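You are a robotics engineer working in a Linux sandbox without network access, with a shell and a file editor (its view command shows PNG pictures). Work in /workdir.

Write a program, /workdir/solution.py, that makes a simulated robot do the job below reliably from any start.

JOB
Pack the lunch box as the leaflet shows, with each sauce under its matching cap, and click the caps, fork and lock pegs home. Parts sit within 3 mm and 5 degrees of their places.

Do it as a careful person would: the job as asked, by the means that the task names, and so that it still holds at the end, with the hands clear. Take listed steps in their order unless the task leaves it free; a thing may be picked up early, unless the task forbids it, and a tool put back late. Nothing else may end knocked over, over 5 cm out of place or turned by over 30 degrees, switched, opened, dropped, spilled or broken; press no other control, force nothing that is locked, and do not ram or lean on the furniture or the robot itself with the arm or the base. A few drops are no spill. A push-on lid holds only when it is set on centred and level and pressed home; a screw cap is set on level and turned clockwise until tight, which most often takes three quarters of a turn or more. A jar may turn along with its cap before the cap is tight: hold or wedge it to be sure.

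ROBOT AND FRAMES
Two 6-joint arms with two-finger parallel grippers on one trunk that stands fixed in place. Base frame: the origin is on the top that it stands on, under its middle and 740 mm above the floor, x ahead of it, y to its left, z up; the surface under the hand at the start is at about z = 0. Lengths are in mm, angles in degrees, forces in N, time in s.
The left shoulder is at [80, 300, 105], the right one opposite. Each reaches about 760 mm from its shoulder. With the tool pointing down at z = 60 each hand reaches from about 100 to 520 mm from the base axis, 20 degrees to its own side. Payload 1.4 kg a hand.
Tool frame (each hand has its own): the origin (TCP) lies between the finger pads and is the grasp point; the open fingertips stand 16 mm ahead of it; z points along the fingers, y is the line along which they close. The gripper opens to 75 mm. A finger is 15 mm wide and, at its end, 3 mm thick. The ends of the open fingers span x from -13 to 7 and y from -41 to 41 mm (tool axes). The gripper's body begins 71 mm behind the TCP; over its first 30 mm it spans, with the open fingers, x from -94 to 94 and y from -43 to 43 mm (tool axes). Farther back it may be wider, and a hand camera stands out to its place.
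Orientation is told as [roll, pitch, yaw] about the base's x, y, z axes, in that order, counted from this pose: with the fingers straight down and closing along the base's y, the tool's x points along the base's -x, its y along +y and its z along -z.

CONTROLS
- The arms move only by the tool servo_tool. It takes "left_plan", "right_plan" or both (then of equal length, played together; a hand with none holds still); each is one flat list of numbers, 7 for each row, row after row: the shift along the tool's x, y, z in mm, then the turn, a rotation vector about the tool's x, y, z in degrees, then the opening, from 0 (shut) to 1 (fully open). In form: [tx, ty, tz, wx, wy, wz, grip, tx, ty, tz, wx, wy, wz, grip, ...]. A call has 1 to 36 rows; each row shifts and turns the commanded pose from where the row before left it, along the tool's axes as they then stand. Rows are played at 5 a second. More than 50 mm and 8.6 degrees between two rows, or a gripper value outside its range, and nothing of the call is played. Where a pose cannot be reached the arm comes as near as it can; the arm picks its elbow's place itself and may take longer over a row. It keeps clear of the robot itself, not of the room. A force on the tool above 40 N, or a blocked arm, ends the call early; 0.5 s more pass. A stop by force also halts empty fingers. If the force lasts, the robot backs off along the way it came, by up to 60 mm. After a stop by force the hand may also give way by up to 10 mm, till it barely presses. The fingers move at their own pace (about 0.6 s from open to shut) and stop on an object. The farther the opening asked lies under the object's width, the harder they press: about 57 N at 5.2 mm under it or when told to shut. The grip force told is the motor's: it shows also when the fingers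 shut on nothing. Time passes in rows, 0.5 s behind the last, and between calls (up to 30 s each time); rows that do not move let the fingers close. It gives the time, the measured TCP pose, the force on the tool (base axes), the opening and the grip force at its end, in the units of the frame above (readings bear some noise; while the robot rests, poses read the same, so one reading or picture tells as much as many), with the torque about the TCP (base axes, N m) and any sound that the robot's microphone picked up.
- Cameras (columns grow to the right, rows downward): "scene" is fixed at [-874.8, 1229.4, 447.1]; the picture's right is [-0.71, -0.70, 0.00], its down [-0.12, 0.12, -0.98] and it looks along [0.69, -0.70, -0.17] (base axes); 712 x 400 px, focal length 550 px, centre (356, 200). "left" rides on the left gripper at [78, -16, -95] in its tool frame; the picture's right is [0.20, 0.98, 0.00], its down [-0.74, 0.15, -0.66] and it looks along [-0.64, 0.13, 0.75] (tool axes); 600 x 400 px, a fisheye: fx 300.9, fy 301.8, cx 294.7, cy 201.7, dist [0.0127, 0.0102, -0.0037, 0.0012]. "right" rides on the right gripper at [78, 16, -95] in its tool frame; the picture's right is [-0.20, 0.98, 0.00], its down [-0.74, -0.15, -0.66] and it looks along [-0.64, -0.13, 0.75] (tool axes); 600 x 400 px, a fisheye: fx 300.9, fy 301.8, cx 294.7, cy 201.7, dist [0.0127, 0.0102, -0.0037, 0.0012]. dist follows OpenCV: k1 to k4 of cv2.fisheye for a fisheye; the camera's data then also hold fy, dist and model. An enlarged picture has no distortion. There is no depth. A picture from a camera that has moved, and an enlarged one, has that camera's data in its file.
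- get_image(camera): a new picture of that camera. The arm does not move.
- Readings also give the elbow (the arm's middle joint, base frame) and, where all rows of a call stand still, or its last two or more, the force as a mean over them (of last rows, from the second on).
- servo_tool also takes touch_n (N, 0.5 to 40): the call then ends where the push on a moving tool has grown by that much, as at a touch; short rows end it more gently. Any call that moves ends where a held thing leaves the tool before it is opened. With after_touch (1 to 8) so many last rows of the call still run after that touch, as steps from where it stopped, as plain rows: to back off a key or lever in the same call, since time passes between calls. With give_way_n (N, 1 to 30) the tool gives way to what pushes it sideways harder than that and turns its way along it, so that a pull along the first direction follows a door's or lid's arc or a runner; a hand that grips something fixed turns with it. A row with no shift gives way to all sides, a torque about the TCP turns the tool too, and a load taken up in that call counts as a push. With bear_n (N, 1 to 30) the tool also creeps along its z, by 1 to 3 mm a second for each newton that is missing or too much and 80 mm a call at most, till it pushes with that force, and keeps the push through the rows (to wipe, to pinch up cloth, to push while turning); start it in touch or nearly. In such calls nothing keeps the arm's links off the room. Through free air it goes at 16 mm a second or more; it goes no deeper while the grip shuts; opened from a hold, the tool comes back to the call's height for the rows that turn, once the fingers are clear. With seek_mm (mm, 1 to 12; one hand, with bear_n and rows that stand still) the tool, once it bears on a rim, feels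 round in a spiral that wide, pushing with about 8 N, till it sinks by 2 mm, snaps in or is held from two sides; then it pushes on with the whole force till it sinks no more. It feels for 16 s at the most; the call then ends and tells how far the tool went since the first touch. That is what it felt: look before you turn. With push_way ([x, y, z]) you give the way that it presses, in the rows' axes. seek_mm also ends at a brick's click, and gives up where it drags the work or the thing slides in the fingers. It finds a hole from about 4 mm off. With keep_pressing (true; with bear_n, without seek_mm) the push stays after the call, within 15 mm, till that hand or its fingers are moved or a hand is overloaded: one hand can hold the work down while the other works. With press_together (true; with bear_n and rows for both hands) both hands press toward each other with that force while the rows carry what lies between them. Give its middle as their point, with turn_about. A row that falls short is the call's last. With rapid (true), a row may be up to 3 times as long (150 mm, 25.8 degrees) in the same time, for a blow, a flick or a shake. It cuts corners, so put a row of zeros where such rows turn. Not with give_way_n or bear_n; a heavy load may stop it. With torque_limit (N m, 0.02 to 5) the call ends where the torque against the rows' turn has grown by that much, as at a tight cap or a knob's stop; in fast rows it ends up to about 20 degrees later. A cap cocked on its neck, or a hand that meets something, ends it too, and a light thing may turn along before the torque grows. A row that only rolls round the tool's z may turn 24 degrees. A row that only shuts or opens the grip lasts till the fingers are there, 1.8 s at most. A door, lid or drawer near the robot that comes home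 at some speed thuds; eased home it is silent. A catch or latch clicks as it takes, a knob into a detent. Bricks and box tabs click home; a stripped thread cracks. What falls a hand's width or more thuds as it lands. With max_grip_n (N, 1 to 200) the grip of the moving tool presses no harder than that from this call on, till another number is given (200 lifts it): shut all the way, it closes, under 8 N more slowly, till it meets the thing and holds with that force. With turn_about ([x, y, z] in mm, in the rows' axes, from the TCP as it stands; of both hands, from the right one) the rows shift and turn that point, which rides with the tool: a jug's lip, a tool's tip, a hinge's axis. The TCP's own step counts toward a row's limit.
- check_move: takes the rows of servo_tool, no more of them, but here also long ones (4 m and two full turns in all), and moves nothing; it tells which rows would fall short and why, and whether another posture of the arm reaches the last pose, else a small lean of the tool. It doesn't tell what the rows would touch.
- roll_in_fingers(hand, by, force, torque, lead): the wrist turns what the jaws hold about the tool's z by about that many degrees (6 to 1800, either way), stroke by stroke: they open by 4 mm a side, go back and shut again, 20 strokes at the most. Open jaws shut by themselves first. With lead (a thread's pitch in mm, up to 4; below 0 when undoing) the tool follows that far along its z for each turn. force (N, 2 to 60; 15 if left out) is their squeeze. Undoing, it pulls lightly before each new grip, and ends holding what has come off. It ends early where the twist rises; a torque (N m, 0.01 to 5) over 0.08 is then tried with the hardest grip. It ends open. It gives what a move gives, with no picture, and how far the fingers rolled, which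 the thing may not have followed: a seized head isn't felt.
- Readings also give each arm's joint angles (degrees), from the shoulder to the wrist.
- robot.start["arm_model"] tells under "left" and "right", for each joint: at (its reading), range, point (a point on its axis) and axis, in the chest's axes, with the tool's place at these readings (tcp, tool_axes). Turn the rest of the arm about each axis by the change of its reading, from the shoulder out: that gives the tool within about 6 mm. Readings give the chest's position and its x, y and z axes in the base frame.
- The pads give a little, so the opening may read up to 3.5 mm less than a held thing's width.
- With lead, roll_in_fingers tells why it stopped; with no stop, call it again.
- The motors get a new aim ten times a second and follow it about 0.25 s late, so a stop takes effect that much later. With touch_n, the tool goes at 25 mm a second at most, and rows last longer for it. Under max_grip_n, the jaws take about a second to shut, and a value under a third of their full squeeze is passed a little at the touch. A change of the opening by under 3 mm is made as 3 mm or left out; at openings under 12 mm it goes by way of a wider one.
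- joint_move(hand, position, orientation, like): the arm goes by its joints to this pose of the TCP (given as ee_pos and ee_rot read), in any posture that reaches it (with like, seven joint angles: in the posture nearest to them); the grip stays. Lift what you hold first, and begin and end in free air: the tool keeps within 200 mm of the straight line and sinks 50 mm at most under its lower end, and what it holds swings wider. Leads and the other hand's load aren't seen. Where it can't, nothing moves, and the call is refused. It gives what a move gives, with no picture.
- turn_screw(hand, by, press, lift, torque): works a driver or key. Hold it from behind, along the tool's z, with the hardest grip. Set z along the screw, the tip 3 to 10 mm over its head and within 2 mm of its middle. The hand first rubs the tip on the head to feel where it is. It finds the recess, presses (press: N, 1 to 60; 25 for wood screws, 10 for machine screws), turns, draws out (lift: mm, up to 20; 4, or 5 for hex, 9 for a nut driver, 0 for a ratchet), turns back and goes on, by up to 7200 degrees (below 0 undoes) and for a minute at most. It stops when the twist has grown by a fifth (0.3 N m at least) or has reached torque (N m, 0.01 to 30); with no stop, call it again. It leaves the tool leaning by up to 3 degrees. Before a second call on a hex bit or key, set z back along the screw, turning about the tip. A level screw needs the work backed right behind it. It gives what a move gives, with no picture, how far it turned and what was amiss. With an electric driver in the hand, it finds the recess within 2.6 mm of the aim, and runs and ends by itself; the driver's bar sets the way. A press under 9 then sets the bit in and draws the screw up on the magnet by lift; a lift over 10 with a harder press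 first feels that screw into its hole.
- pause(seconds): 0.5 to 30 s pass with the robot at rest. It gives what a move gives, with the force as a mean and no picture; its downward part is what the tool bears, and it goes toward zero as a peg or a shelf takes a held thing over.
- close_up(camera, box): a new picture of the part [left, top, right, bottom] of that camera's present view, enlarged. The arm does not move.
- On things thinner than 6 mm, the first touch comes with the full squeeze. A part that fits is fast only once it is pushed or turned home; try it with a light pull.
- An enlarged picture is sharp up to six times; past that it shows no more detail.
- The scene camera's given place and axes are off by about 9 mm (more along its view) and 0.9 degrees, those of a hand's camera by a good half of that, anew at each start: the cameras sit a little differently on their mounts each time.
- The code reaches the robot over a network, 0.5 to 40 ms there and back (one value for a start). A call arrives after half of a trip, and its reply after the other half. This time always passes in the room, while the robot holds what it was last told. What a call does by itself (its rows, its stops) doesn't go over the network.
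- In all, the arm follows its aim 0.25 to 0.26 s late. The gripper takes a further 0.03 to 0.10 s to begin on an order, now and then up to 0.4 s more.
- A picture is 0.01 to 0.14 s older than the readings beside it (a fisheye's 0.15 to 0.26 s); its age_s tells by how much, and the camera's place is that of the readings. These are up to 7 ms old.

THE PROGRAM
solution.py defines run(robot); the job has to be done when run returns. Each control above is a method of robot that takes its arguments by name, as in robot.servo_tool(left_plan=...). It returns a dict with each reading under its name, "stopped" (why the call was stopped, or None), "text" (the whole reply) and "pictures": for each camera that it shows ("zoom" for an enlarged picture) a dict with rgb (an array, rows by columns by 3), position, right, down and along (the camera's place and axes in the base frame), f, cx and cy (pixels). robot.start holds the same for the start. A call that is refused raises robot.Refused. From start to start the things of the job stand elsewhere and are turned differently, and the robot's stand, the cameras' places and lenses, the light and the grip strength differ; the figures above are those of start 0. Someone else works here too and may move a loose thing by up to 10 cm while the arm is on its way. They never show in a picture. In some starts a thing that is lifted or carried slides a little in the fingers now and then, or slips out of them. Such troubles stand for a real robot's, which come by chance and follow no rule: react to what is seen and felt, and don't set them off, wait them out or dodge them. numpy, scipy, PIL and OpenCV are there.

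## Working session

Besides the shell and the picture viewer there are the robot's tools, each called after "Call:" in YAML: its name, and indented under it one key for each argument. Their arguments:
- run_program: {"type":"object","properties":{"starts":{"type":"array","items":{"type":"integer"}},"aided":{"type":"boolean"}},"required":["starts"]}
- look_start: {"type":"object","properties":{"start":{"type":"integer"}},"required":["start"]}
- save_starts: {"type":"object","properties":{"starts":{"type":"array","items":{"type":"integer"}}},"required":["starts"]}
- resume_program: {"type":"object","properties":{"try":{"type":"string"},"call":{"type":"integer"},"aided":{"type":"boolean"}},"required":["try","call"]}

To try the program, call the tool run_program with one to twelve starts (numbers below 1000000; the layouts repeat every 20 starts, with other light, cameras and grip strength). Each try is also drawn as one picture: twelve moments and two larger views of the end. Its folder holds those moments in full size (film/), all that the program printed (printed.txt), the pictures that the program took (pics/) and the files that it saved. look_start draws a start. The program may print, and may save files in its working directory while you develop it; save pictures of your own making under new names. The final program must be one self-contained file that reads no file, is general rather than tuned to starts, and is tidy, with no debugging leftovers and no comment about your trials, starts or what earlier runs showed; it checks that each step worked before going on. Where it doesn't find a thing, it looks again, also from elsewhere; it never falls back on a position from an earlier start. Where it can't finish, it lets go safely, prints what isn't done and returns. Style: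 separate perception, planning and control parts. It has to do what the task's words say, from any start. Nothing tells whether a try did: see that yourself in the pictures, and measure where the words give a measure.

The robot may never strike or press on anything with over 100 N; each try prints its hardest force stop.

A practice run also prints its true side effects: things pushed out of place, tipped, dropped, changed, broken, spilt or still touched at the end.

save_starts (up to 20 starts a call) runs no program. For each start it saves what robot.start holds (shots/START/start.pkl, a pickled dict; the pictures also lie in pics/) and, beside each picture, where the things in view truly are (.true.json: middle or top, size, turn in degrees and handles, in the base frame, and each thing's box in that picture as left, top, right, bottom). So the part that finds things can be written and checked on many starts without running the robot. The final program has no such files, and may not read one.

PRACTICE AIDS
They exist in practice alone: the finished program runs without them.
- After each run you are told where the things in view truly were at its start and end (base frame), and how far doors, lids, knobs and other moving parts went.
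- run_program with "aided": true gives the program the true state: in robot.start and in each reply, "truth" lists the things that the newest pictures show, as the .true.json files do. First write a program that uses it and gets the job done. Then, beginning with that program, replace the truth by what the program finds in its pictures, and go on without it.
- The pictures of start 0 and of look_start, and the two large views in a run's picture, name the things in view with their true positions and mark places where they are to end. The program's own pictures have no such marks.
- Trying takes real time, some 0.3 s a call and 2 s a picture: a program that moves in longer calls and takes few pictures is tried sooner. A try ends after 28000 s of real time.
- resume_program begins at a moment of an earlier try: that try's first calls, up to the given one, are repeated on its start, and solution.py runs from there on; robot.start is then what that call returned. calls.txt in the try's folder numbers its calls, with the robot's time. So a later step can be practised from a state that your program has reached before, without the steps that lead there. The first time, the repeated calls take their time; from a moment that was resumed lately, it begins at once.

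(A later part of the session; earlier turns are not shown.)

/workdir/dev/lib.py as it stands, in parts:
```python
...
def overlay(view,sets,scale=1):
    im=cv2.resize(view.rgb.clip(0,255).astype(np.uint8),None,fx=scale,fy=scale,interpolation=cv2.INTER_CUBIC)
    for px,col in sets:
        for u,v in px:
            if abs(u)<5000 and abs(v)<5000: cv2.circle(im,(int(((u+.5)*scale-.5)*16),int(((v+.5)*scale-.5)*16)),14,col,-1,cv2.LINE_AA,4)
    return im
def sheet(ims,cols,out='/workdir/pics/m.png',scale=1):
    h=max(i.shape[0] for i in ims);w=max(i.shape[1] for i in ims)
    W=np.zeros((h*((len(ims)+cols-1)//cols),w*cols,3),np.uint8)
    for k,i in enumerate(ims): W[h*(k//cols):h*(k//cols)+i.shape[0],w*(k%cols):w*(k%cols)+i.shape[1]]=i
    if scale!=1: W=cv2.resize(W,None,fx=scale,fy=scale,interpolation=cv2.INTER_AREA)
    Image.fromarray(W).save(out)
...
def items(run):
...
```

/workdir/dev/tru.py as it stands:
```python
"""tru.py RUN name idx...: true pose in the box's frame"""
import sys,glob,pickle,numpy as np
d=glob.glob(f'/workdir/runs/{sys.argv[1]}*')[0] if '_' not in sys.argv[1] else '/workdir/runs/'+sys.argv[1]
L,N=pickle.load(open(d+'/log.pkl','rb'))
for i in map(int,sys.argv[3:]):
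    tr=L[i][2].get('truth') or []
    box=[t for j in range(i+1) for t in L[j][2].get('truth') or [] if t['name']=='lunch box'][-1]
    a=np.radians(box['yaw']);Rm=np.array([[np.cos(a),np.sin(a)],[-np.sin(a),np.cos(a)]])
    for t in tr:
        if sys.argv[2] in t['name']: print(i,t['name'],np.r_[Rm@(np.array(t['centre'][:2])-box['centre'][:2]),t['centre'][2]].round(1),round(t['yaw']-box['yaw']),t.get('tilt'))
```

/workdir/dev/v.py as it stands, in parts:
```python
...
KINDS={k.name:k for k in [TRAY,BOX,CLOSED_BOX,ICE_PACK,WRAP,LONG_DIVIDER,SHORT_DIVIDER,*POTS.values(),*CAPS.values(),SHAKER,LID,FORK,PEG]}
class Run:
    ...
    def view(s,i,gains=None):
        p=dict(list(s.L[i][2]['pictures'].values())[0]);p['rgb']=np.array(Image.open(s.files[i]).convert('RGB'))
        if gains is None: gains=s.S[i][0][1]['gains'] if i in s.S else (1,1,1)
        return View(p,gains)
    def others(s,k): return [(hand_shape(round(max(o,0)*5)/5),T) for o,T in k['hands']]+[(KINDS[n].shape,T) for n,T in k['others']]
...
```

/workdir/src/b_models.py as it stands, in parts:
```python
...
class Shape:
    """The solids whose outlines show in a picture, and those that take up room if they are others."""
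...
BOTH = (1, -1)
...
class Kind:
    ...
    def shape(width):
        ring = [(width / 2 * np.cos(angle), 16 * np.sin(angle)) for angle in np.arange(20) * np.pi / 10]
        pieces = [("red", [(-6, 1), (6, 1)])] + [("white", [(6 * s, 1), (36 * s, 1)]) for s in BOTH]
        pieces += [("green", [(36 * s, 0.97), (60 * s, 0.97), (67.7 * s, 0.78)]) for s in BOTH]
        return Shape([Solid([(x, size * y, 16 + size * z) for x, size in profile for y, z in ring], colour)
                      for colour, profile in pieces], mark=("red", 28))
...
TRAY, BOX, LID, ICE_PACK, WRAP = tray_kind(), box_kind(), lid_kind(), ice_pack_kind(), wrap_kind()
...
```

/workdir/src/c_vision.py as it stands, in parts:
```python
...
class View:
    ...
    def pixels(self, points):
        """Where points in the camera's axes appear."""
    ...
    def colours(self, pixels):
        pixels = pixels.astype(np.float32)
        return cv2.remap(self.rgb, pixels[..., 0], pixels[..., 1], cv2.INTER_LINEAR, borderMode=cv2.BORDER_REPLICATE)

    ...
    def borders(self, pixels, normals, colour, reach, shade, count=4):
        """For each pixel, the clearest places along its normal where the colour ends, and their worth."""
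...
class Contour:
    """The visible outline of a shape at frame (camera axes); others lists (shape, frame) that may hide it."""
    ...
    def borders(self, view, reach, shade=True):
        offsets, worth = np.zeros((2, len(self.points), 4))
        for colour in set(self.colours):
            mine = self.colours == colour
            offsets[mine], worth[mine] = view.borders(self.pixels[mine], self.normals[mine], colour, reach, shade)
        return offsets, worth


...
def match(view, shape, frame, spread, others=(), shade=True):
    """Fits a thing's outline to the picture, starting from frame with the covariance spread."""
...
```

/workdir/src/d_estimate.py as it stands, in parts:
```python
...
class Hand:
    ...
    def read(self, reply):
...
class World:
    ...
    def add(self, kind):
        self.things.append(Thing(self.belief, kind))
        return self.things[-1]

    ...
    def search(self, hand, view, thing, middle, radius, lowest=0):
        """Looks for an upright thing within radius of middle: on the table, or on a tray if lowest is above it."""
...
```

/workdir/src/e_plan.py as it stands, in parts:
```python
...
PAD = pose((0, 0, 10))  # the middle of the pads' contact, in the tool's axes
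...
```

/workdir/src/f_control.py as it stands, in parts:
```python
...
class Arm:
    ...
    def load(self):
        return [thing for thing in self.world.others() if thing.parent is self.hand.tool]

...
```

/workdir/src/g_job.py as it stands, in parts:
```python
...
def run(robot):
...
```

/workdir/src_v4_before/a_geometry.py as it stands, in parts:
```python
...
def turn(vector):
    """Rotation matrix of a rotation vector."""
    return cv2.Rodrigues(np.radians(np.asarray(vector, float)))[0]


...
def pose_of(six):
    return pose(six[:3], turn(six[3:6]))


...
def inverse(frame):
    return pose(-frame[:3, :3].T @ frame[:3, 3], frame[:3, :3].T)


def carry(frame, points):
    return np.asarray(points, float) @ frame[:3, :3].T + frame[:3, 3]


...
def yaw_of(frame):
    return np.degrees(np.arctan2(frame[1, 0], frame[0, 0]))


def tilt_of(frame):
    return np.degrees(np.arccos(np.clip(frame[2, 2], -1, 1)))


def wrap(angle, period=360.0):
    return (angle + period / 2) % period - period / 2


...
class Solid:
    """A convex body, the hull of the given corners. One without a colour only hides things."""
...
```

```bash
cd /workdir/dev; python3 sc.py 02 03 2>/dev/null | grep -o "^[^ ]*\|!*ice([^)]*)\|!*wrap([^)]*)" | tr '\n' ' ' | sed 's/ 0\([0-9][0-9]_\)/\n0\1/g' | grep wrap; echo; python3 tru.py 035_start10 "ice" 82 85 88 104 107 124 129 135 161 164 184 187 215 218 234 237 253 260; OMP_NUM_THREADS=1 python3 v.py 035_start10 88 107 129 135 164 237
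```

```text
020_start1 ice(0,0,0|0,0) wrap(0,-1,0|0,0)
021_start1 ice(0,0,0|0,0) wrap(0,-1,0|0,0)
022_start1 ice(0,0,0|0,0) wrap(0,-1,0|0,0)
023_start2 ice(-1,0,0|0,0) wrap(0,2,0|0,0)
023_start3 !!ice(-19,-42,9|43,7) !!wrap(-51,-360,-15|-89,0)
023_start4 ice(1,0,0|0,0) wrap(0,1,0|0,0)
023_start5 ice(0,-1,0|0,0) wrap(0,0,0|0,0)
024_start2 !!ice(36,-23,54|20,9) !!wrap(239,175,-9|3,40)
026_start4 ice(0,-1,0|0,0) wrap(2,0,0|0,0)
027_start4 ice(1,-1,0|0,0) !!wrap(78,-285,-7|-37,89)
028_start4 ice(1,0,0|0,0) !!wrap(1,1,0|0,180)
029_start4 ice(1,0,0|0,0) !!wrap(1,1,0|0,180)
030_start4 ice(1,0,0|0,0) !!wrap(1,1,0|0,180)
031_start4 ice(0,-1,0|0,0) wrap(2,0,0|0,0)
032_start4 ice(0,-1,0|0,0) wrap(2,0,0|0,0)
033_start4 ice(-1,-1,0|0,0) wrap(2,-1,0|0,0)
034_start6 ice(0,0,0|0,0) wrap(-1,1,0|0,0)
034_start7 ice(-1,-1,0|0,0) wrap(0,2,0|0,0)
034_start8 ice(0,-1,0|0,0) wrap(1,1,0|0,0)
035_start10 ice(-1,-1,0|0,0) !!wrap(-3,-1,0|0,0)
035_start7 ice(1,0,0|0,0) wrap(2,0,0|0,0)
035_start9 ice(0,0,0|0,0) wrap(1,0,0|0,0) 

82 ice pack [-0.7 41.7 26. ] -180 7
85 ice pack [-0.7 40.3 25. ] -180 7
88 ice pack [-0.7 38.9 22. ] -180 6
104 ice pack [ 2.1 41.7 26. ] -180 7
107 ice pack [ 1.4 39.6 22. ] -180 7
124 ice pack [-2.8 41.  27. ] -180 7
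129 ice pack [-4.9 41.7 16. ] -180 3
135 ice pack [-4.9 41.7 16. ] -180 3
161 ice pack [-2.8 41.  25. ] -181 3
164 ice pack [-4.2 41.  19. ] -180 2
184 ice pack [-0. 41. 24.] -181 1
187 ice pack [-0. 41. 19.] -181 0
215 ice pack [-0.7 41.7 23. ] -181 3
218 ice pack [ 2.8 43.8 19. ] -181 4
234 ice pack [-0.  39.6 23. ] -180 5
237 ice pack [-0.  39.6 21. ] -180 5
253 ice pack [-0.7 41.7 25. ] -180 6
260 ice pack [-0. 41. 12.] -180 0Traceback (most recent call last):
  File "/workdir/dev/v.py", line 42, in <module>
    sheet([R.draw(int(i),sc) for i in a],min(cols,len(a)))
           ~~~~~~^^^^^^^^^^^
  File "/workdir/dev/v.py", line 22, in draw
    v=s.view(i);sets=[];best={}
  File "/workdir/dev/v.py", line 17, in view
    p=dict(list(s.L[i][2]['pictures'].values())[0]);p['rgb']=np.array(Image.open(s.files[i]).convert('RGB'))
           ~~~~~~~~~~~~~~~~~~~~~~~~~~~~~~~~~~~~^^^
IndexError: list index out of range
```

View /workdir/pics/m.png

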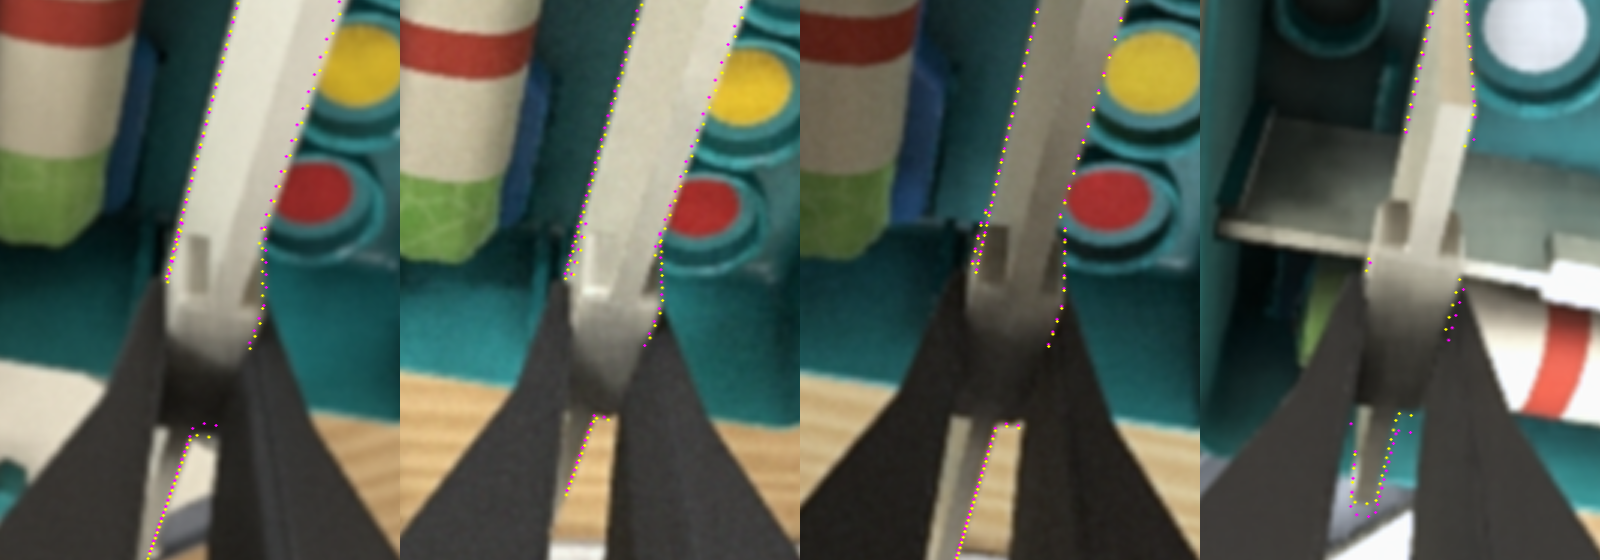

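```bash
cd /workdir/dev; OMP_NUM_THREADS=1 python3 v.py 035_start10 | sed -n '1p;14,44p' | cut -c1-110;  OMP_NUM_THREADS=1 python3 v.py 035_start10 71 88 135 164 218 260
```

```text
True
31 042_right.png tray:0.92 tray:0.52 tray:0.51 tray:0.47 tray:0.46 lid:0.96 lid:0.78 lid:0.14 lid:0.79 lid:0.9
33 045_right.png tray:0.85 lid:0.98 fork:0.00 red cap:1.00 yellow cap:0.88 white cap:0.96
36 049_left.png tray:0.79 tray:0.50 tray:0.38 tray:0.56 tray:0.37 long divider:0.82 long divider:0.44 long div
38 052_left.png tray:0.79 long divider:0.91 ice pack:0.88 wrap:0.83 short divider:0.82 short divider:0.39 shor
41 057_right.png lunch box:0.92 lunch box:0.90
43 059_right.png lunch box:0.84 lunch box:0.84
56 075_right.png lunch box:0.97 lunch box:0.99
60 080_left.png ice pack:0.97 ice pack:0.98
62 082_left.png ice pack:0.95 ice pack:0.96
71 093_left.png ice pack:0.96 ice pack:0.98 lunch box:1.00 lunch box:1.00
82 105_left.png ice pack:0.90 ice pack:0.90 lunch box:0.99 lunch box:0.99
85 108_left.png ice pack:0.87 ice pack:0.90 lunch box:0.99 lunch box:0.99
88 111_left.png ice pack:0.93 ice pack:0.96 lunch box:0.99 lunch box:0.99
93 117_left.png ice pack:0.94 ice pack:0.95 lunch box:0.99 lunch box:0.99
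104 129_left.png ice pack:0.88 ice pack:0.90 lunch box:0.99 lunch box:0.99
107 132_left.png ice pack:0.92 ice pack:0.96 lunch box:0.99 lunch box:0.99
112 138_left.png ice pack:0.99 ice pack:0.98 lunch box:1.00 lunch box:1.00
124 151_left.png ice pack:0.86 ice pack:0.87 lunch box:1.00 lunch box:0.99
131 158_left.png lunch box:0.96 lunch box:0.96 ice pack:0.74 ice pack:0.80
133 161_left.png lunch box:0.82 lunch box:0.83 ice pack:0.97 ice pack:0.91
135 163_left.png lunch box:0.93 lunch box:0.92 ice pack:0.42 ice pack:0.64
138 167_right.png ice pack:0.81 ice pack:0.79
140 169_right.png ice pack:0.81 ice pack:0.80
151 181_right.png ice pack:0.77 ice pack:0.79 lunch box:0.95 lunch box:0.97
161 192_right.png ice pack:0.77 ice pack:0.77 lunch box:1.00 lunch box:1.00
164 195_right.png ice pack:0.68 ice pack:0.72 lunch box:0.99 lunch box:1.00
169 201_right.png ice pack:0.74 ice pack:0.78 lunch box:0.98 lunch box:0.98
179 211_right.png ice pack:0.76 ice pack:0.78 lunch box:1.00 lunch box:1.00
184 217_right.png ice pack:0.77 ice pack:0.81 lunch box:0.99 lunch box:0.99
187 220_right.png ice pack:0.78 ice pack:0.79 lunch box:0.97 lunch box:0.98
192 225_right.png ice pack:0.74 ice pack:0.79 lunch box:0.99 lunch box:0.98
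```

View /workdir/pics/m.png

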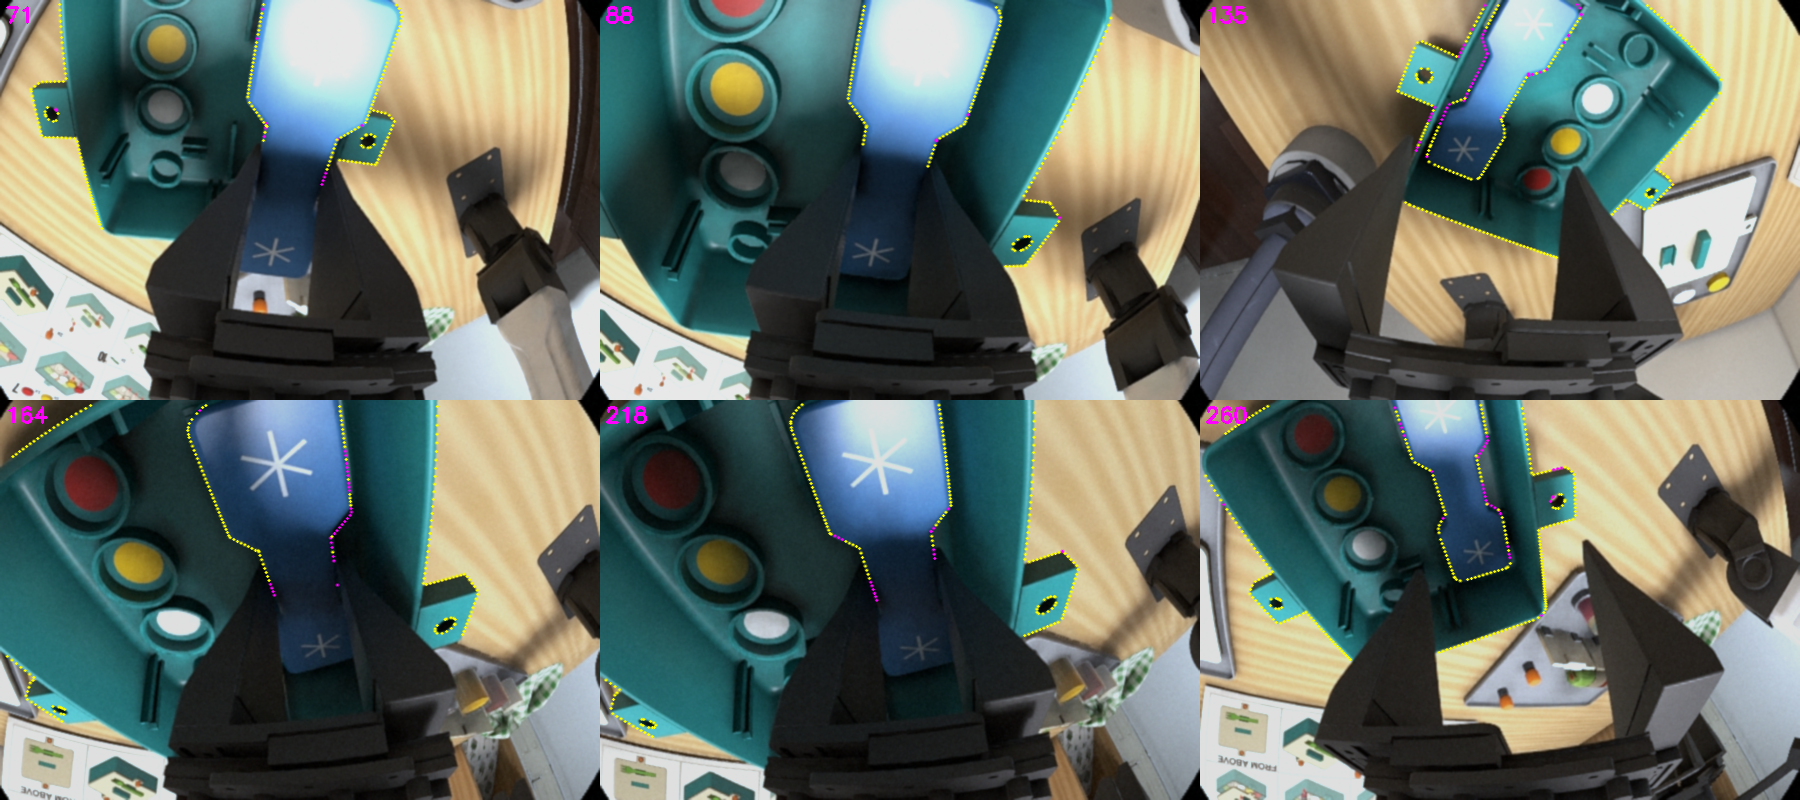

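```bash
cd /workdir/dev; cat > dsc.py <<'EOF'
"""dsc.py run...: tool drift in each descent after the last look (box axes approximated by tool axes)"""
from v import *
import re
for a in sys.argv[2:]:
  for d in sorted(glob.glob(f'/workdir/runs/{a}*')):
    L,N=pickle.load(open(d+'/log.pkl','rb'));S={i:(aa[1],k) for i,aa,k in N if aa[0]=='send'};step=None;last=None
    for line in open(d+'/trace.txt'):
        for m in re.finditer(r'\[(\d+)@',line): step=int(m[1])
        m=re.search(r'see@(\d+).*off \[(.*?)\]',line)
        if m: last=int(m[1]),m[2]
        m=re.search(r'down@(\d+) \[(.*?)\]',line)
        if m and str(step) in sys.argv[1].split(','):
            i0=max(i for i in S if i<last[0]);T0=S[i0][1]['pose'];out=[]
            for i in range(i0+1,int(m[1])+1):
                if i in S:
                    nm,k=S[i];dd=(k['pose']@PAD-T0@PAD)[:3,3];ax=turn((0,0,yaw_of(T0)))
                    out.append(f"{(ax.T@dd).round(1)}F{L[i][2][nm+'_force'][2]:.0f}")
            print(d.split('/')[-1][4:],step,last[0],'off',' '.join(last[1].split()[:3]),'|',*out[-3:],'|',' '.join(m[2].split()[:3]))
EOF
OMP_NUM_THREADS=1 python3 dsc.py 0 035 034 026
```

```text
start10 0 85 off -0.0 -0.4 9.4 | [ 0.4  2.1 -3.7]F3 [ 0.7  2.7 -3.9]F6 | -0.7 -2.9 5.7
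start10 0 104 off 0.6 0.3 10.7 | [ 1.   2.  -4.2]F3 [ 1.3  2.2 -4.6]F9 | -0.6 -2.0 6.0
start10 0 124 off -0.3 -0.0 11.3 | [ 0.3 -0.2 -5.7]F0 [ 1.7  0.9 -7.7]F2 | -1.9 -0.7 3.7
start10 0 161 off 0.5 0.3 10.1 | [ 1.6  0.3 -5.5]F-1 [ 1.4 -0.  -6. ]F5 | -0.7 0.1 4.1
start10 0 184 off 0.6 -0.3 9.8 | [ 0.5 -0.4 -4.7]F-1 [-0.2 -0.4 -5.6]F4 | 0.8 0.4 4.6
start10 0 215 off -0.6 -0.5 9.1 | [-2.3 -0.5 -2.8]F0 [-3.7 -1.2 -4.2]F5 | 3.2 0.9 5.0
start10 0 234 off -0.3 -0.3 8.9 | [ 0.5  0.3 -2.5]F4 [ 0.5  0.1 -2.7]F7 | -0.6 -0.2 6.2
start10 0 253 off -0.0 0.5 10.7 | [ 0.9 -0.4 -6.4]F-1 [  1.   -0.2 -10.7]F3 | -0.8 0.3 -0.2
start7 0 94 off -0.3 0.1 10.8 | [ 0.9 -0.6 -7.9]F-1 [  1.2  -0.3 -10.7]F3 | 0.9 -0.3 0.0
start9 0 92 off 0.6 0.2 12.6 | [-1.1  0.8 -5.3]F2 [-1.1  1.4 -8.3]F4 | -0.8 1.6 3.9
start9 0 128 off 0.4 0.5 10.3 | [ 0.6  0.3 -6.4]F-1 [  0.3   0.2 -10.8]F3 | 0.2 0.3 -0.4
start6 0 82 off 0.5 0.2 10.5 | [-0.2 -0.1 -6.3]F-1 [ 0.   0.1 -9.7]F1 | 0.4 0.1 0.5
start7 0 87 off -0.2 0.6 10.0 | [-0.6  0.9 -4.5]F-1 [-0.5  0.7 -9.8]F1 | -0.2 0.8 0.1
start8 0 80 off 0.4 0.2 11.7 | [-0.7  0.8 -7.9]F-1 [ -0.7   1.4 -10.7]F1 | -0.5 1.6 1.0
start4 0 97 off -0.2 0.1 10.6 | [ 0.7 -0.6 -5.9]F-1 [-0.9 -0.1 -9.9]F-0 | -1.0 0.2 0.5
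```

```bash
cd /workdir/dev; cat > top.py <<'EOF'
"""top.py: the empty box's floor, rectified"""
from v import *
ims=[]
for run,i in [('035_start10',56),('035_start9',None),('034_start6',None)]:
    R=Run(run);c=[(j,k) for j in R.S if j<70 for n,k in R.S[j] if n=='lunch box' and k['support']>.8]
    c=sorted(c,key=lambda e:np.linalg.norm(e[1]['frame'][:3,3]))
    seen=set()
    for j,k in c:
        if j in seen or len(seen)>1: continue
        seen.add(j);v=R.view(j);F=k['frame']@pose_of(k['change'])
        x,y=np.meshgrid(np.arange(-100,100,.36),np.arange(80,-80,-.36));P=np.stack([x,y,0*x+10],-1)
        im=v.colours(v.pixels(carry(F,P)));im=(255*(im/255)**.6).clip(0,255).astype(np.uint8)
        for X,Y in [(78,18),(78,66),(-78,18),(-78,66)]: cv2.circle(im,(int((X+100)/.36),int((80-Y)/.36)),2,(255,0,255),-1)
        ims.append(im)
sheet(ims,3)
EOF
OMP_NUM_THREADS=1 python3 top.py
```

```text
(no output)
```

View /workdir/pics/m.png

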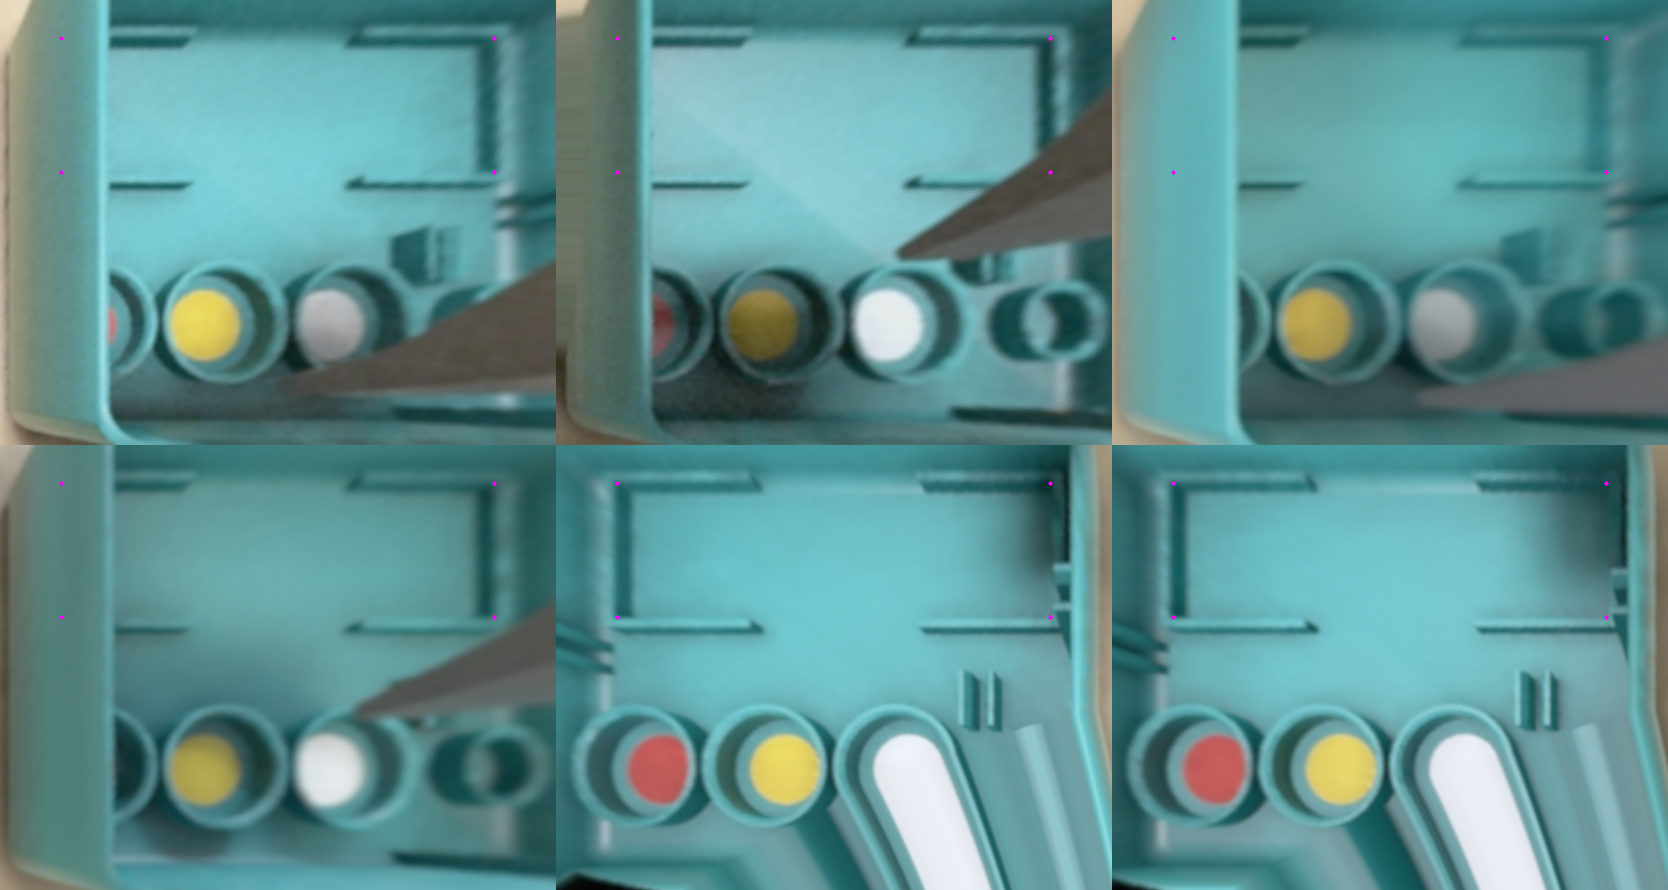

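```bash
cd /workdir/dev; cat > dsc2.py <<'EOF'
from v import *
import re
first=[];later=[];Z={}
for a in sys.argv[1:]:
  for d in sorted(glob.glob(f'/workdir/runs/{a}*')):
    L,N=pickle.load(open(d+'/log.pkl','rb'));S={i:(aa[1],k) for i,aa,k in N if aa[0]=='send'};step=None;sees=[]
    lines=open(d+'/trace.txt').read().split('\n')
    for n,line in enumerate(lines):
        for m in re.finditer(r'\[(\d+)@',line): step=int(m[1]);sees=[]
        m=re.search(r'see@(\d+).*off \[(.*?)\]',line)
        if m: sees.append(int(m[1]))
        m=re.search(r'down@(\d+) \[(.*?)\]',line)
        if m and len(sees)>1:
            P=[(S[i][1]['pose']@PAD)[:3,3] for i in range(sees[0],sees[1]) if i in S];D=np.diff(P,axis=0)
            k=[j for j in range(len(D)) if -12<D[j,2]<-5.5]
            later+=[D[j,:2] for j in k if j-1 in k and j-2 in k]
            i0=max(i for i in S if i<sees[-1]);i1=min(i for i in S if i>sees[-1]);dd=((S[i1][1]['pose']-S[i0][1]['pose'])@PAD)[:3,3]
            if dd[2]<-4: first.append(np.r_[dd[:2],len(sees)>2])
            bad='does not go' in ' '.join(lines[n:n+3])
            Z.setdefault(step,[]).append(f"{float(m[2].split()[2]):.1f}"+'!'*bad)
first=np.array(first);print('later',len(later),np.sqrt(np.mean(np.square(later),0)))
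for s in (0,1): print('first, settled' if s else 'first',(first[:,2]==s).sum(),np.sqrt(np.mean(np.square(first[first[:,2]==s,:2]),0)))
for k in sorted(Z): print(k,*Z[k])
EOF
OMP_NUM_THREADS=1 python3 dsc2.py 035 034 026 027 028 029 030 031 032 033
```

```text
later 245 [0.67 0.74]
first 76 [0.6  0.76]
first, settled 57 [0.58 0.71]
0 5.7! 6.0! 3.7 4.1! 4.6! 5.0! 6.2! -0.2 0.0 3.9 -0.4 0.5 0.1 1.0 0.5 -0.5
1 0.9 1.8 0.9 1.4 0.7 0.8 1.3 0.6 0.9
2 1.6 1.4 2.0 -0.5 0.7 53.9! 53.8! 61.7! 0.4 0.8 31.4 55.3! 61.6! 56.0! -0.0
3 2.8 1.5 0.9 0.9 1.5 1.4 1.1 58.2! 57.6! 58.0! 53.0! 0.8 -0.2 -0.0 38.3! 39.0! 37.2! 38.0! 40.0! 53.3! 38.4! 39.0! 46.6! 39.6! 15.0
4 0.8 0.4 0.6 -0.4 -0.6 0.1 0.4 0.3
5 0.9 0.7 0.6 0.4 -0.2 0.5 0.7 0.6 1.5 0.8
6 0.6 0.3 0.2 0.5 0.8 -0.4 1.3
7 1.5 0.4 -0.3 0.6 -0.4 0.1 0.5
8 0.5 -0.3 -0.1 0.7 -0.2 0.2 1.2
9 3.3 2.3 8.9! 6.5! 4.3 0.8 2.2 2.0
10 0.0 -0.4 -0.4 -0.1 -0.7 -0.4 0.1
11 2.7 0.0 0.3 0.4 0.7 -0.2 0.3
12 0.1 1.3 1.9 2.0 5.7! 2.7 0.3 0.6
13 5.0 6.3 4.3 6.6 9.0 6.2 15.4! 7.3
14 6.0 6.1 5.3 6.6 6.9 5.6 6.2
```

```bash
cd /workdir/dev; cat > bias2.py <<'EOF'
"""bias2.py name runs: true minus believed middle of a held part in the box's axes, at the looks near the box"""
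from v import *
name=sys.argv[1]
for a in sys.argv[2:]:
  for d in sorted(glob.glob(f'/workdir/runs/{a}*')):
    L,N=pickle.load(open(d+'/log.pkl','rb'));by={}
    for i,aa,k in N:
        if aa[0]=='sight': by.setdefault(i,[]).append((aa[1],k))
    es=[]
    for i,S in by.items():
        p=[k for n,k in S if n==name and k['held']];b=[k for n,k in S if 'box' in n]
        tr=L[i][2].get('truth') or [];tb=[t for t in tr if t['name']=='lunch box'];tp=[t for t in tr if name in t['name']]
        if not(p and b and tb and tp): continue
        F=dict(b[0]['others'])[name];B=b[0]['frame']@pose_of(b[0]['change']);rel=inverse(B)@F
        mid=carry(rel,(0,0,KINDS[name].shape.height/2));y=np.radians(tb[0]['yaw']);Rm=np.array([[np.cos(y),np.sin(y)],[-np.sin(y),np.cos(y)]])
        true=np.r_[Rm@(np.array(tp[0]['centre'][:2])-tb[0]['centre'][:2]),tp[0]['centre'][2]]
        tool=inverse(B)@p[0]['hands'][0 if p[0]['hand']=='left' else 1][1]
        if mid[2]<60 and abs(mid[0])<20: es.append(np.r_[true-mid,wrap(tp[0]['yaw']-tb[0]['yaw']-yaw_of(rel),180),tool[0,0],tilt_of(rel),carry(inverse(tool),mid)[0]])
    if es: print(d.split('/')[-1],len(es),np.mean(es[:5],0).round(1))
EOF
OMP_NUM_THREADS=1 python3 bias2.py "ice pack" 02 03 2>&1 | grep -v Trace; echo; OMP_NUM_THREADS=1 python3 bias2.py "wrap" 02 03
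```

```text
020_start1 1 [ 0.4 -0.5  0.1  0.3 -1.   7.   0.1]
023_start2 3 [-0.7  0.3  1.3  0.2 -1.   7.6 -0.3]
023_start4 3 [ 0.  -0.1 -0.7 -0.1  1.   7.   0.4]
023_start5 4 [ 0.1 -0.5  0.1  0.1  1.   7.   1.1]
026_start4 3 [ 0.  -0.9  1.1 -0.   1.   6.9  1. ]
027_start4 2 [-0.6 -0.3  0.4  0.   1.   6.9 -0.3]
034_start6 1 [-0.   0.5  0.6 -0.9  1.   7.2 -0.4]
034_start7 1 [ 0.2 -0.6  0.2 -0.8  1.   7.  -0.3]
034_start8 1 [ 0.1 -0.7  0.5 -0.   1.   7.1 -2. ]
035_start10 18 [-0.6 -0.1  0.9 -0.2 -1.   6.9 -1.2]
035_start7 3 [-0.1 -0.7  0.5  0.1  1.   7.1  0.3]
035_start9 2 [ 0.2 -0.4  0.3  0.   1.   7.   0.1]

020_start1 3 [-0.1 -0.2 -0.6 -0.1 -1.   7.8 -0.9]
023_start2 2 [-0.3 -0.7 -0.6 -0.  -1.   7.   0.3]
023_start4 1 [0.4 0.6 0.2 0.2 1.  6.9 1. ]
023_start5 1 [-0.4 -0.5 -0.4  0.1  1.   6.7  0.6]
026_start4 1 [ 0.8 -0.1 -0.5 -0.   1.   6.9  0.4]
028_start4 2 [ 0.5 -0.1 -0.4  0.2  1.   7.1  0.9]
034_start6 1 [ 0.7  0.4 -1.   0.1  1.   7.   1. ]
034_start7 2 [ 1.2  0.4 -0.6  0.1  1.   6.7 -0.5]
034_start8 2 [ 1.1  0.4 -0.2  0.2  1.   6.8  0.1]
035_start10 2 [-0.6 -0.4 -0.1 -0.5 -1.   7.   0.2]
035_start7 1 [ 1.1  0.1 -1.9  0.1  1.   7.1  2. ]
035_start9 1 [ 0.9 -0.4 -0.5 -0.1  1.   7.1  1.4]
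```

```bash
cd /workdir/dev; for r in 035_start10 035_start7 026_start4 034_start7; do grep -A7 "wrap@" ../runs/$r/trace.txt | grep -v "^\[2" | grep -B7 -m1 "set@" | cut -c1-130; done; OMP_NUM_THREADS=1 python3 dsc.py 1 035 034 026; python3 - <<'EOF'
import pickle,numpy as np,glob
for r in ['035_start10','035_start7','026_start4','034_start7']:
    L,N=pickle.load(open(f'/workdir/runs/{r}/log.pkl','rb'));E=[]
    for i,(n,k,q) in enumerate(L):
        tr=q.get('truth') or [];b=[t for t in tr if t['name']=='lunch box'];w=[t for t in tr if 'wrap' in t['name']]
        if b and w and w[0]['centre'][2]<=37 and n=='get_image':
            a=np.radians(b[0]['yaw']);p=np.array([[np.cos(a),np.sin(a)],[-np.sin(a),np.cos(a)]])@(np.array(w[0]['centre'][:2])-b[0]['centre'][:2])-(0,42)
            if np.linalg.norm(p)<8: E.append(p)
    print(r,len(E),np.unique(np.round(E,1),axis=0).tolist(),np.mean(E,0).round(1))
EOF
```

```text
[1@260] wrap@270 left 0.81/355 yaw 92 lean -6 roll -0 w 31.2 F 3.4
  see@273 0.75/202 0.99/329 0.99/329 chg [0.9 0.4 1.8 0.0 -0.4 -0.2] off [1.6 3.4 60.7 -0.2 -0.8 0.3]
  see@283 0.75/201 1.00/163 1.00/163 chg [-0.0 0.1 0.3 0.0 0.3 -0.3] off [1.0 -0.9 6.5 0.2 0.0 0.2]
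  see@288 0.69/189 1.00/151 1.00/151 chg [0.0 0.1 0.4 0.0 0.2 -0.1] off [-0.5 0.2 5.9 -0.1 0.0 -0.2]
  down@289 [-1.0 -1.0 0.9 -0.3 0.0 0.2] F [0.1, 0.5, 1.7] 
  set@294 wrap True 0.89/411 [1.3 0.3 0.4] 
[1@103] wrap@115 left 0.81/345 yaw 90 lean 0 roll 0 w 31.0 F 3.8
  see@119 0.76/215 0.99/449 0.99/449 chg [-2.2 0.1 0.4 0.2 0.1 -0.0] off [-2.2 -0.1 57.5 -0.5 -0.1 0.5]
  see@130 0.78/240 0.99/250 0.99/250 chg [-0.3 0.1 -0.0 0.1 -0.2 -0.1] off [-0.4 0.1 6.9 0.0 0.1 -0.1]
  down@131 [0.9 0.7 1.8 0.0 0.0 -0.2] F [0.4, 0.0, 3.2] 
  set@136 wrap True 0.85/360 [0.4 -0.7 0.8] 
[1@118] wrap@128 left 0.77/326 yaw -89 lean 0 roll -0 w 30.7 F 4.2
  see@132 0.74/195 1.00/465 1.00/465 chg [-0.1 0.0 2.8 -0.1 0.1 -0.0] off [-0.5 -1.6 64.1 -0.0 -0.1 -0.4]
  see@145 0.76/218 0.99/251 0.99/251 chg [0.1 0.1 0.3 -0.1 -0.1 0.0] off [-0.2 0.3 7.6 -0.1 0.1 0.0]
  down@147 [0.9 -0.0 1.3 -0.1 0.0 -0.0] F [0.4, -0.3, 2.8] 
  set@152 wrap True 0.88/373 [0.2 -0.2 0.5] 
[1@307] wrap@319 left 0.80/349 yaw 91 lean -6 roll 0 w 30.6 F 3.9
  see@322 0.72/206 0.99/451 0.99/451 chg [-0.1 0.2 0.0 0.3 -0.0 -0.1] off [-1.2 2.6 60.2 -0.2 0.7 -0.2]
  see@332 0.74/212 0.97/253 0.97/253 chg [-0.2 0.1 0.1 0.3 0.0 0.1] off [1.1 -0.6 2.3 -0.3 -0.3 -0.1]
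  see@335 0.72/205 0.98/266 0.98/266 chg [-0.2 0.1 0.1 0.3 -0.1 0.1] off [0.4 0.4 5.3 -0.2 -0.2 -0.1]
  down@336 [-0.3 1.7 0.7 0.3 0.1 -0.1] F [0.7, -0.1, 1.9] 
  set@341 wrap True 0.82/372 [1.3 0.8 0.7] 
start10 1 288 off -0.5 0.2 5.9 | [ 0.7  1.1 -5.1]F2 | -1.0 -1.0 0.9
start7 1 130 off -0.4 0.1 6.9 | [ 0.7  0.9 -4.7]F3 | 0.9 0.7 1.8
start9 1 162 off -0.2 -0.1 4.6 | [-0.3 -0.1 -3.6]F1 | -0.7 -0.3 0.9
start6 1 112 off 0.2 -0.1 6.1 | [-0.2  0.8 -4.6]F3 | 0.1 0.7 1.4
start7 1 335 off 0.4 0.4 5.3 | [-0.6  1.2 -4.8]F2 | -0.3 1.7 0.7
start8 1 126 off 0.2 0.0 5.4 | [-0.4  0.8 -4.6]F0 | -0.4 0.7 0.8
start4 1 145 off -0.2 0.3 7.6 | [ 0.9  0.2 -4.5]F-0 [ 1.2  0.1 -6. ]F3 | 0.9 -0.0 1.3
035_start10 101 [[-2.9, -1.5], [-2.1, -2.4], [-1.9, -1.3], [-1.4, -2.3], [-1.4, -1.0], [-1.4, -0.9]] [-1.6 -1.1]
035_start7 91 [[0.7, -0.3], [1.4, 0.4], [2.1, -0.3]] [ 1.8 -0.1]
026_start4 100 [[2.1, -0.3]] [ 2.1 -0.3]
034_start7 65 [[-0.2, 2.0], [1.5, 2.0]] [0.1 2. ]
```

```bash
cd /workdir/dev; cat > wv.py <<'EOF'
from v import *
ims=[]
for run,i in [('035_start10',283),('035_start7',130),('034_start8',126),('035_start7',136)]:
    R=Run(run);v=R.view(i)
    n,k=[x for x in R.S[i] if x[0]=='wrap'][0]
    sh=WRAP.in_hand if k['held'] else WRAP.shape
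    F=k['frame']@pose_of(k['change']);c=Contour(v,sh,F,R.others(k),spacing=3)
    o,wt=c.borders(v,3);ok=((abs(o)<2.5*np.hypot(.3,.12*c.scale)[:,None])&(wt>.15)).any(1)
    im=overlay(v,[(c.pixels[~ok],(255,0,255)),(c.pixels[ok],(255,255,0))],2.5)
    m=(2.5*v.pixels(carry(F,(0,0,16)))).astype(int)
    ims.append(im[0:800,max(m[0]-200,0):max(m[0]-200,0)+420])
sheet(ims,4)
EOF
OMP_NUM_THREADS=1 python3 wv.py
```

```text
(no output)
```

View /workdir/pics/m.png

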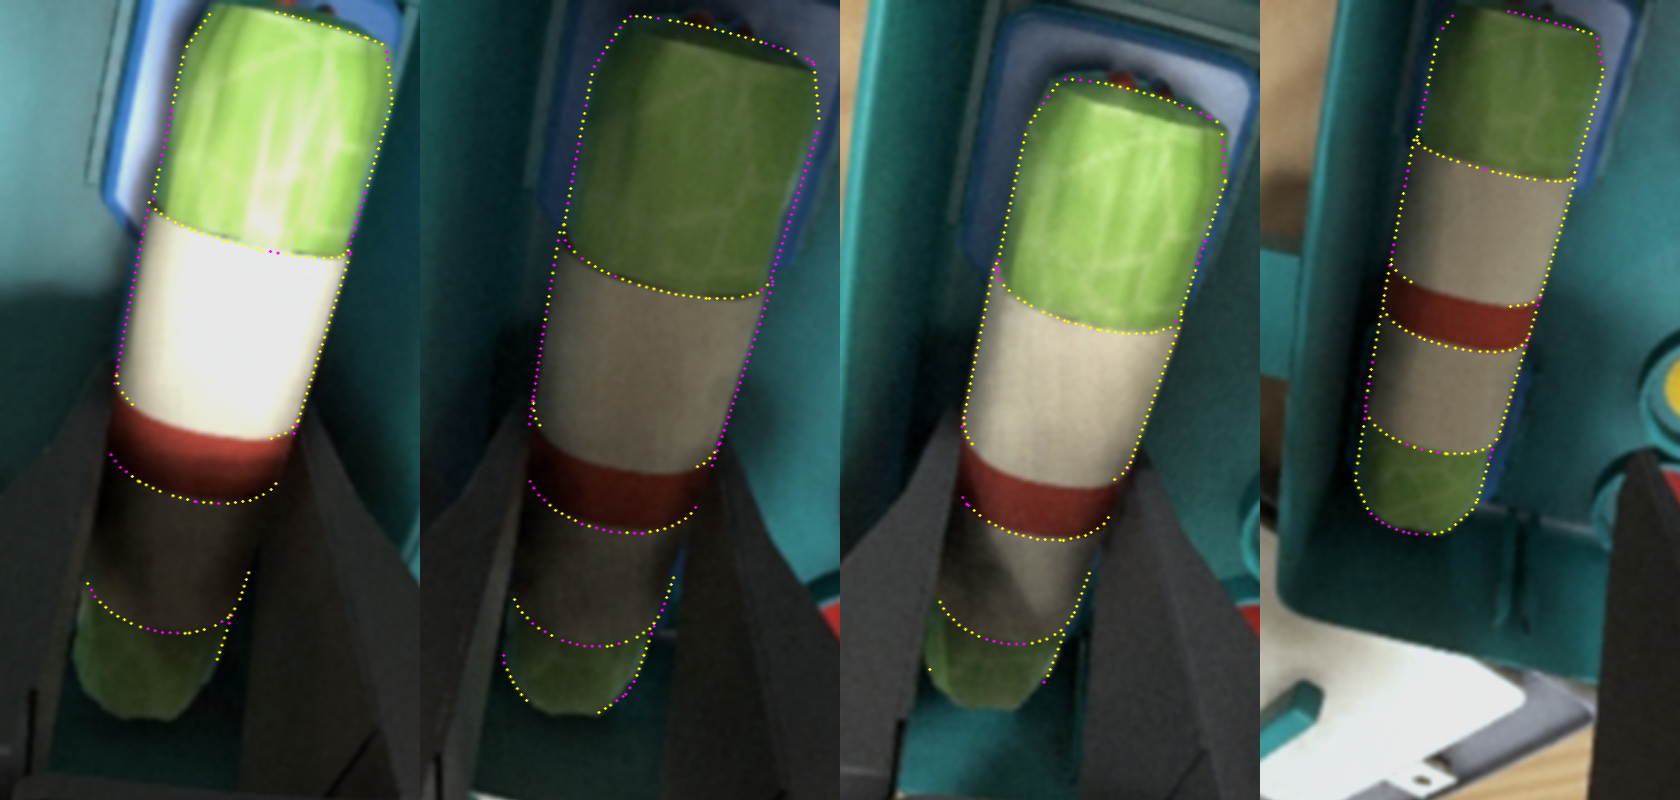

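```bash
cd /workdir/dev; cat > wv2.py <<'EOF'
from v import *
def shape(w,h):
    a=np.arange(20)*np.pi/10
    pieces = [("red", [(-6, 1), (6, 1)])] + [("white", [(6 * s, 1), (36 * s, 1)]) for s in BOTH]
    pieces += [("green", [(36 * s, 0.97), (60 * s, 0.97), (67.7 * s, 0.78)]) for s in BOTH]
    f=lambda x,v:np.interp(abs(x),(6,60),v)
    return Shape([Solid([(x, size*f(x,w)/2*np.cos(t), 16+size*f(x,h)/2*np.sin(t)) for x,size in profile for t in a], colour) for colour,profile in pieces])
V=[((32,32),(32,32)),((37,37),(32,32)),((34,34),(34,34)),((33,37),(34,32)),((33,36),(35,33)),((35,35),(33,33))]
SH=[shape(*v) for v in V];A=[]
for run in ['020_start1','023_start2','023_start4','023_start5','026_start4','028_start4','034_start6','034_start7','034_start8','035_start10','035_start7','035_start9']:
    R=Run(run);S={}
    for i in R.S:
        p=[k for n,k in R.S[i] if n=='wrap' and k['held']];b=[k for n,k in R.S[i] if 'box' in n]
        if p and b: S[i]=(p[0],b[0])
    ids=sorted(S)[:3];out=[]
    for sh in SH:
        es=[]
        for n,i in enumerate(ids):
            k,b=S[i];tool=k['hands'][0 if k['hand']=='left' else 1][1]
            if n==0: loc=inverse(tool)@k['frame'];P=k['prior']
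            m=match(R.view(i),sh,tool@loc,P,R.others(k));loc=loc@pose_of(m.change);P=m.spread+np.diag([.5,.4,.5,.4,.6,.3])**2
            tr=R.L[i][2].get('truth') or [];tb=[t for t in tr if t['name']=='lunch box'];tp=[t for t in tr if 'wrap' in t['name']]
            B=b['frame']@pose_of(b['change']);rel=inverse(B)@tool@loc;y=np.radians(tb[0]['yaw']);Rm=np.array([[np.cos(y),np.sin(y)],[-np.sin(y),np.cos(y)]])
            e=np.r_[Rm@(np.array(tp[0]['centre'][:2])-tb[0]['centre'][:2]),tp[0]['centre'][2]]-carry(rel,(0,0,16))
            if n: es.append(np.r_[e[:2]*np.sign((inverse(B)@tool)[0,0]),e[2],m.support])
        out.append(np.mean(es,0))
    A.append(out);print(run,*[o[0].round(1) for o in out])
for v,m,s in zip(V,np.mean(A,0),np.std(A,0)): print(v,m.round(2),s.round(2))
EOF
OMP_NUM_THREADS=1 python3 wv2.py
```

```text
020_start1 0.0 0.1 -0.0 0.2 0.1 0.0
023_start2 0.6 0.5 2.1 2.3 2.4 1.9
023_start4 0.7 3.0 3.0 3.2 3.4 3.2
023_start5 -0.5 1.2 1.4 2.9 2.3 -1.0
026_start4 0.8 1.0 0.9 0.7 0.8 0.9
028_start4 1.9 1.9 4.9 3.5 3.2 1.6
034_start6 0.4 0.3 2.5 3.9 2.7 3.6
034_start7 0.9 1.1 1.2 1.2 1.1 1.0
034_start8 1.5 1.5 1.6 1.7 3.7 1.6
035_start10 0.6 -0.6 1.9 0.8 1.5 0.6
035_start7 0.7 0.7 0.9 0.9 1.0 3.7
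035_start9 0.8 1.9 3.3 1.5 3.5 0.6
((32, 32), (32, 32)) [ 0.72  0.27 -0.53  0.75] [0.61 0.39 0.79 0.06]
((37, 37), (32, 32)) [ 1.05 -1.64  0.32  0.51] [0.91 1.29 0.92 0.05]
((34, 34), (34, 34)) [ 1.97 -0.05  1.71  0.65] [1.26 0.75 1.28 0.09]
((33, 37), (34, 32)) [1.89 0.18 1.65 0.54] [1.18 0.8  1.21 0.06]
((33, 36), (35, 33)) [2.16 0.26 2.32 0.58] [1.17 0.77 1.12 0.07]
((35, 35), (33, 33)) [ 1.47 -0.64  0.93  0.57] [1.38 0.84 0.88 0.05]
```

```bash
cd /workdir/dev; sed -i 's/^V=.*/V=[((32,32),(32,32)),((31,31),(31,31)),((32,32),(30.5,30.5)),((31,32),(31,31)),((31,31),(32,32)),((32,33),(31,30))]/' wv2.py; OMP_NUM_THREADS=1 python3 wv2.py
```

```text
020_start1 0.0 -0.3 2.8 2.6 -0.1 -0.5
023_start2 0.6 0.2 0.6 0.5 0.2 1.3
023_start4 0.7 0.2 0.8 0.6 0.1 2.6
023_start5 -0.5 -1.0 -0.4 -0.5 -1.0 0.8
026_start4 0.8 0.7 0.6 0.8 0.9 2.9
028_start4 1.9 0.8 1.6 1.8 0.5 1.9
034_start6 0.4 0.1 0.7 0.5 -0.0 2.1
034_start7 0.9 0.9 1.0 1.1 1.0 2.5
034_start8 1.5 0.1 1.3 1.6 0.2 1.3
035_start10 0.6 0.5 0.7 0.6 0.4 0.9
035_start7 0.7 0.7 0.6 0.9 0.8 2.8
035_start9 0.8 0.5 1.7 0.9 0.5 2.3
((32, 32), (32, 32)) [ 0.72  0.27 -0.53  0.75] [0.61 0.39 0.79 0.06]
((31, 31), (31, 31)) [ 0.29  0.23 -1.23  0.76] [0.52 0.38 0.57 0.03]
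((32, 32), (30.5, 30.5)) [ 1.02  0.28 -0.93  0.76] [0.75 0.39 0.93 0.04]
((31, 32), (31, 31)) [ 0.95  0.31 -0.6   0.73] [0.74 0.41 0.86 0.03]
((31, 31), (32, 32)) [ 0.28  0.24 -0.78  0.75] [0.51 0.4  0.52 0.04]
((32, 33), (31, 30)) [ 1.75  0.31 -0.03  0.73] [0.96 0.4  0.81 0.05]
```

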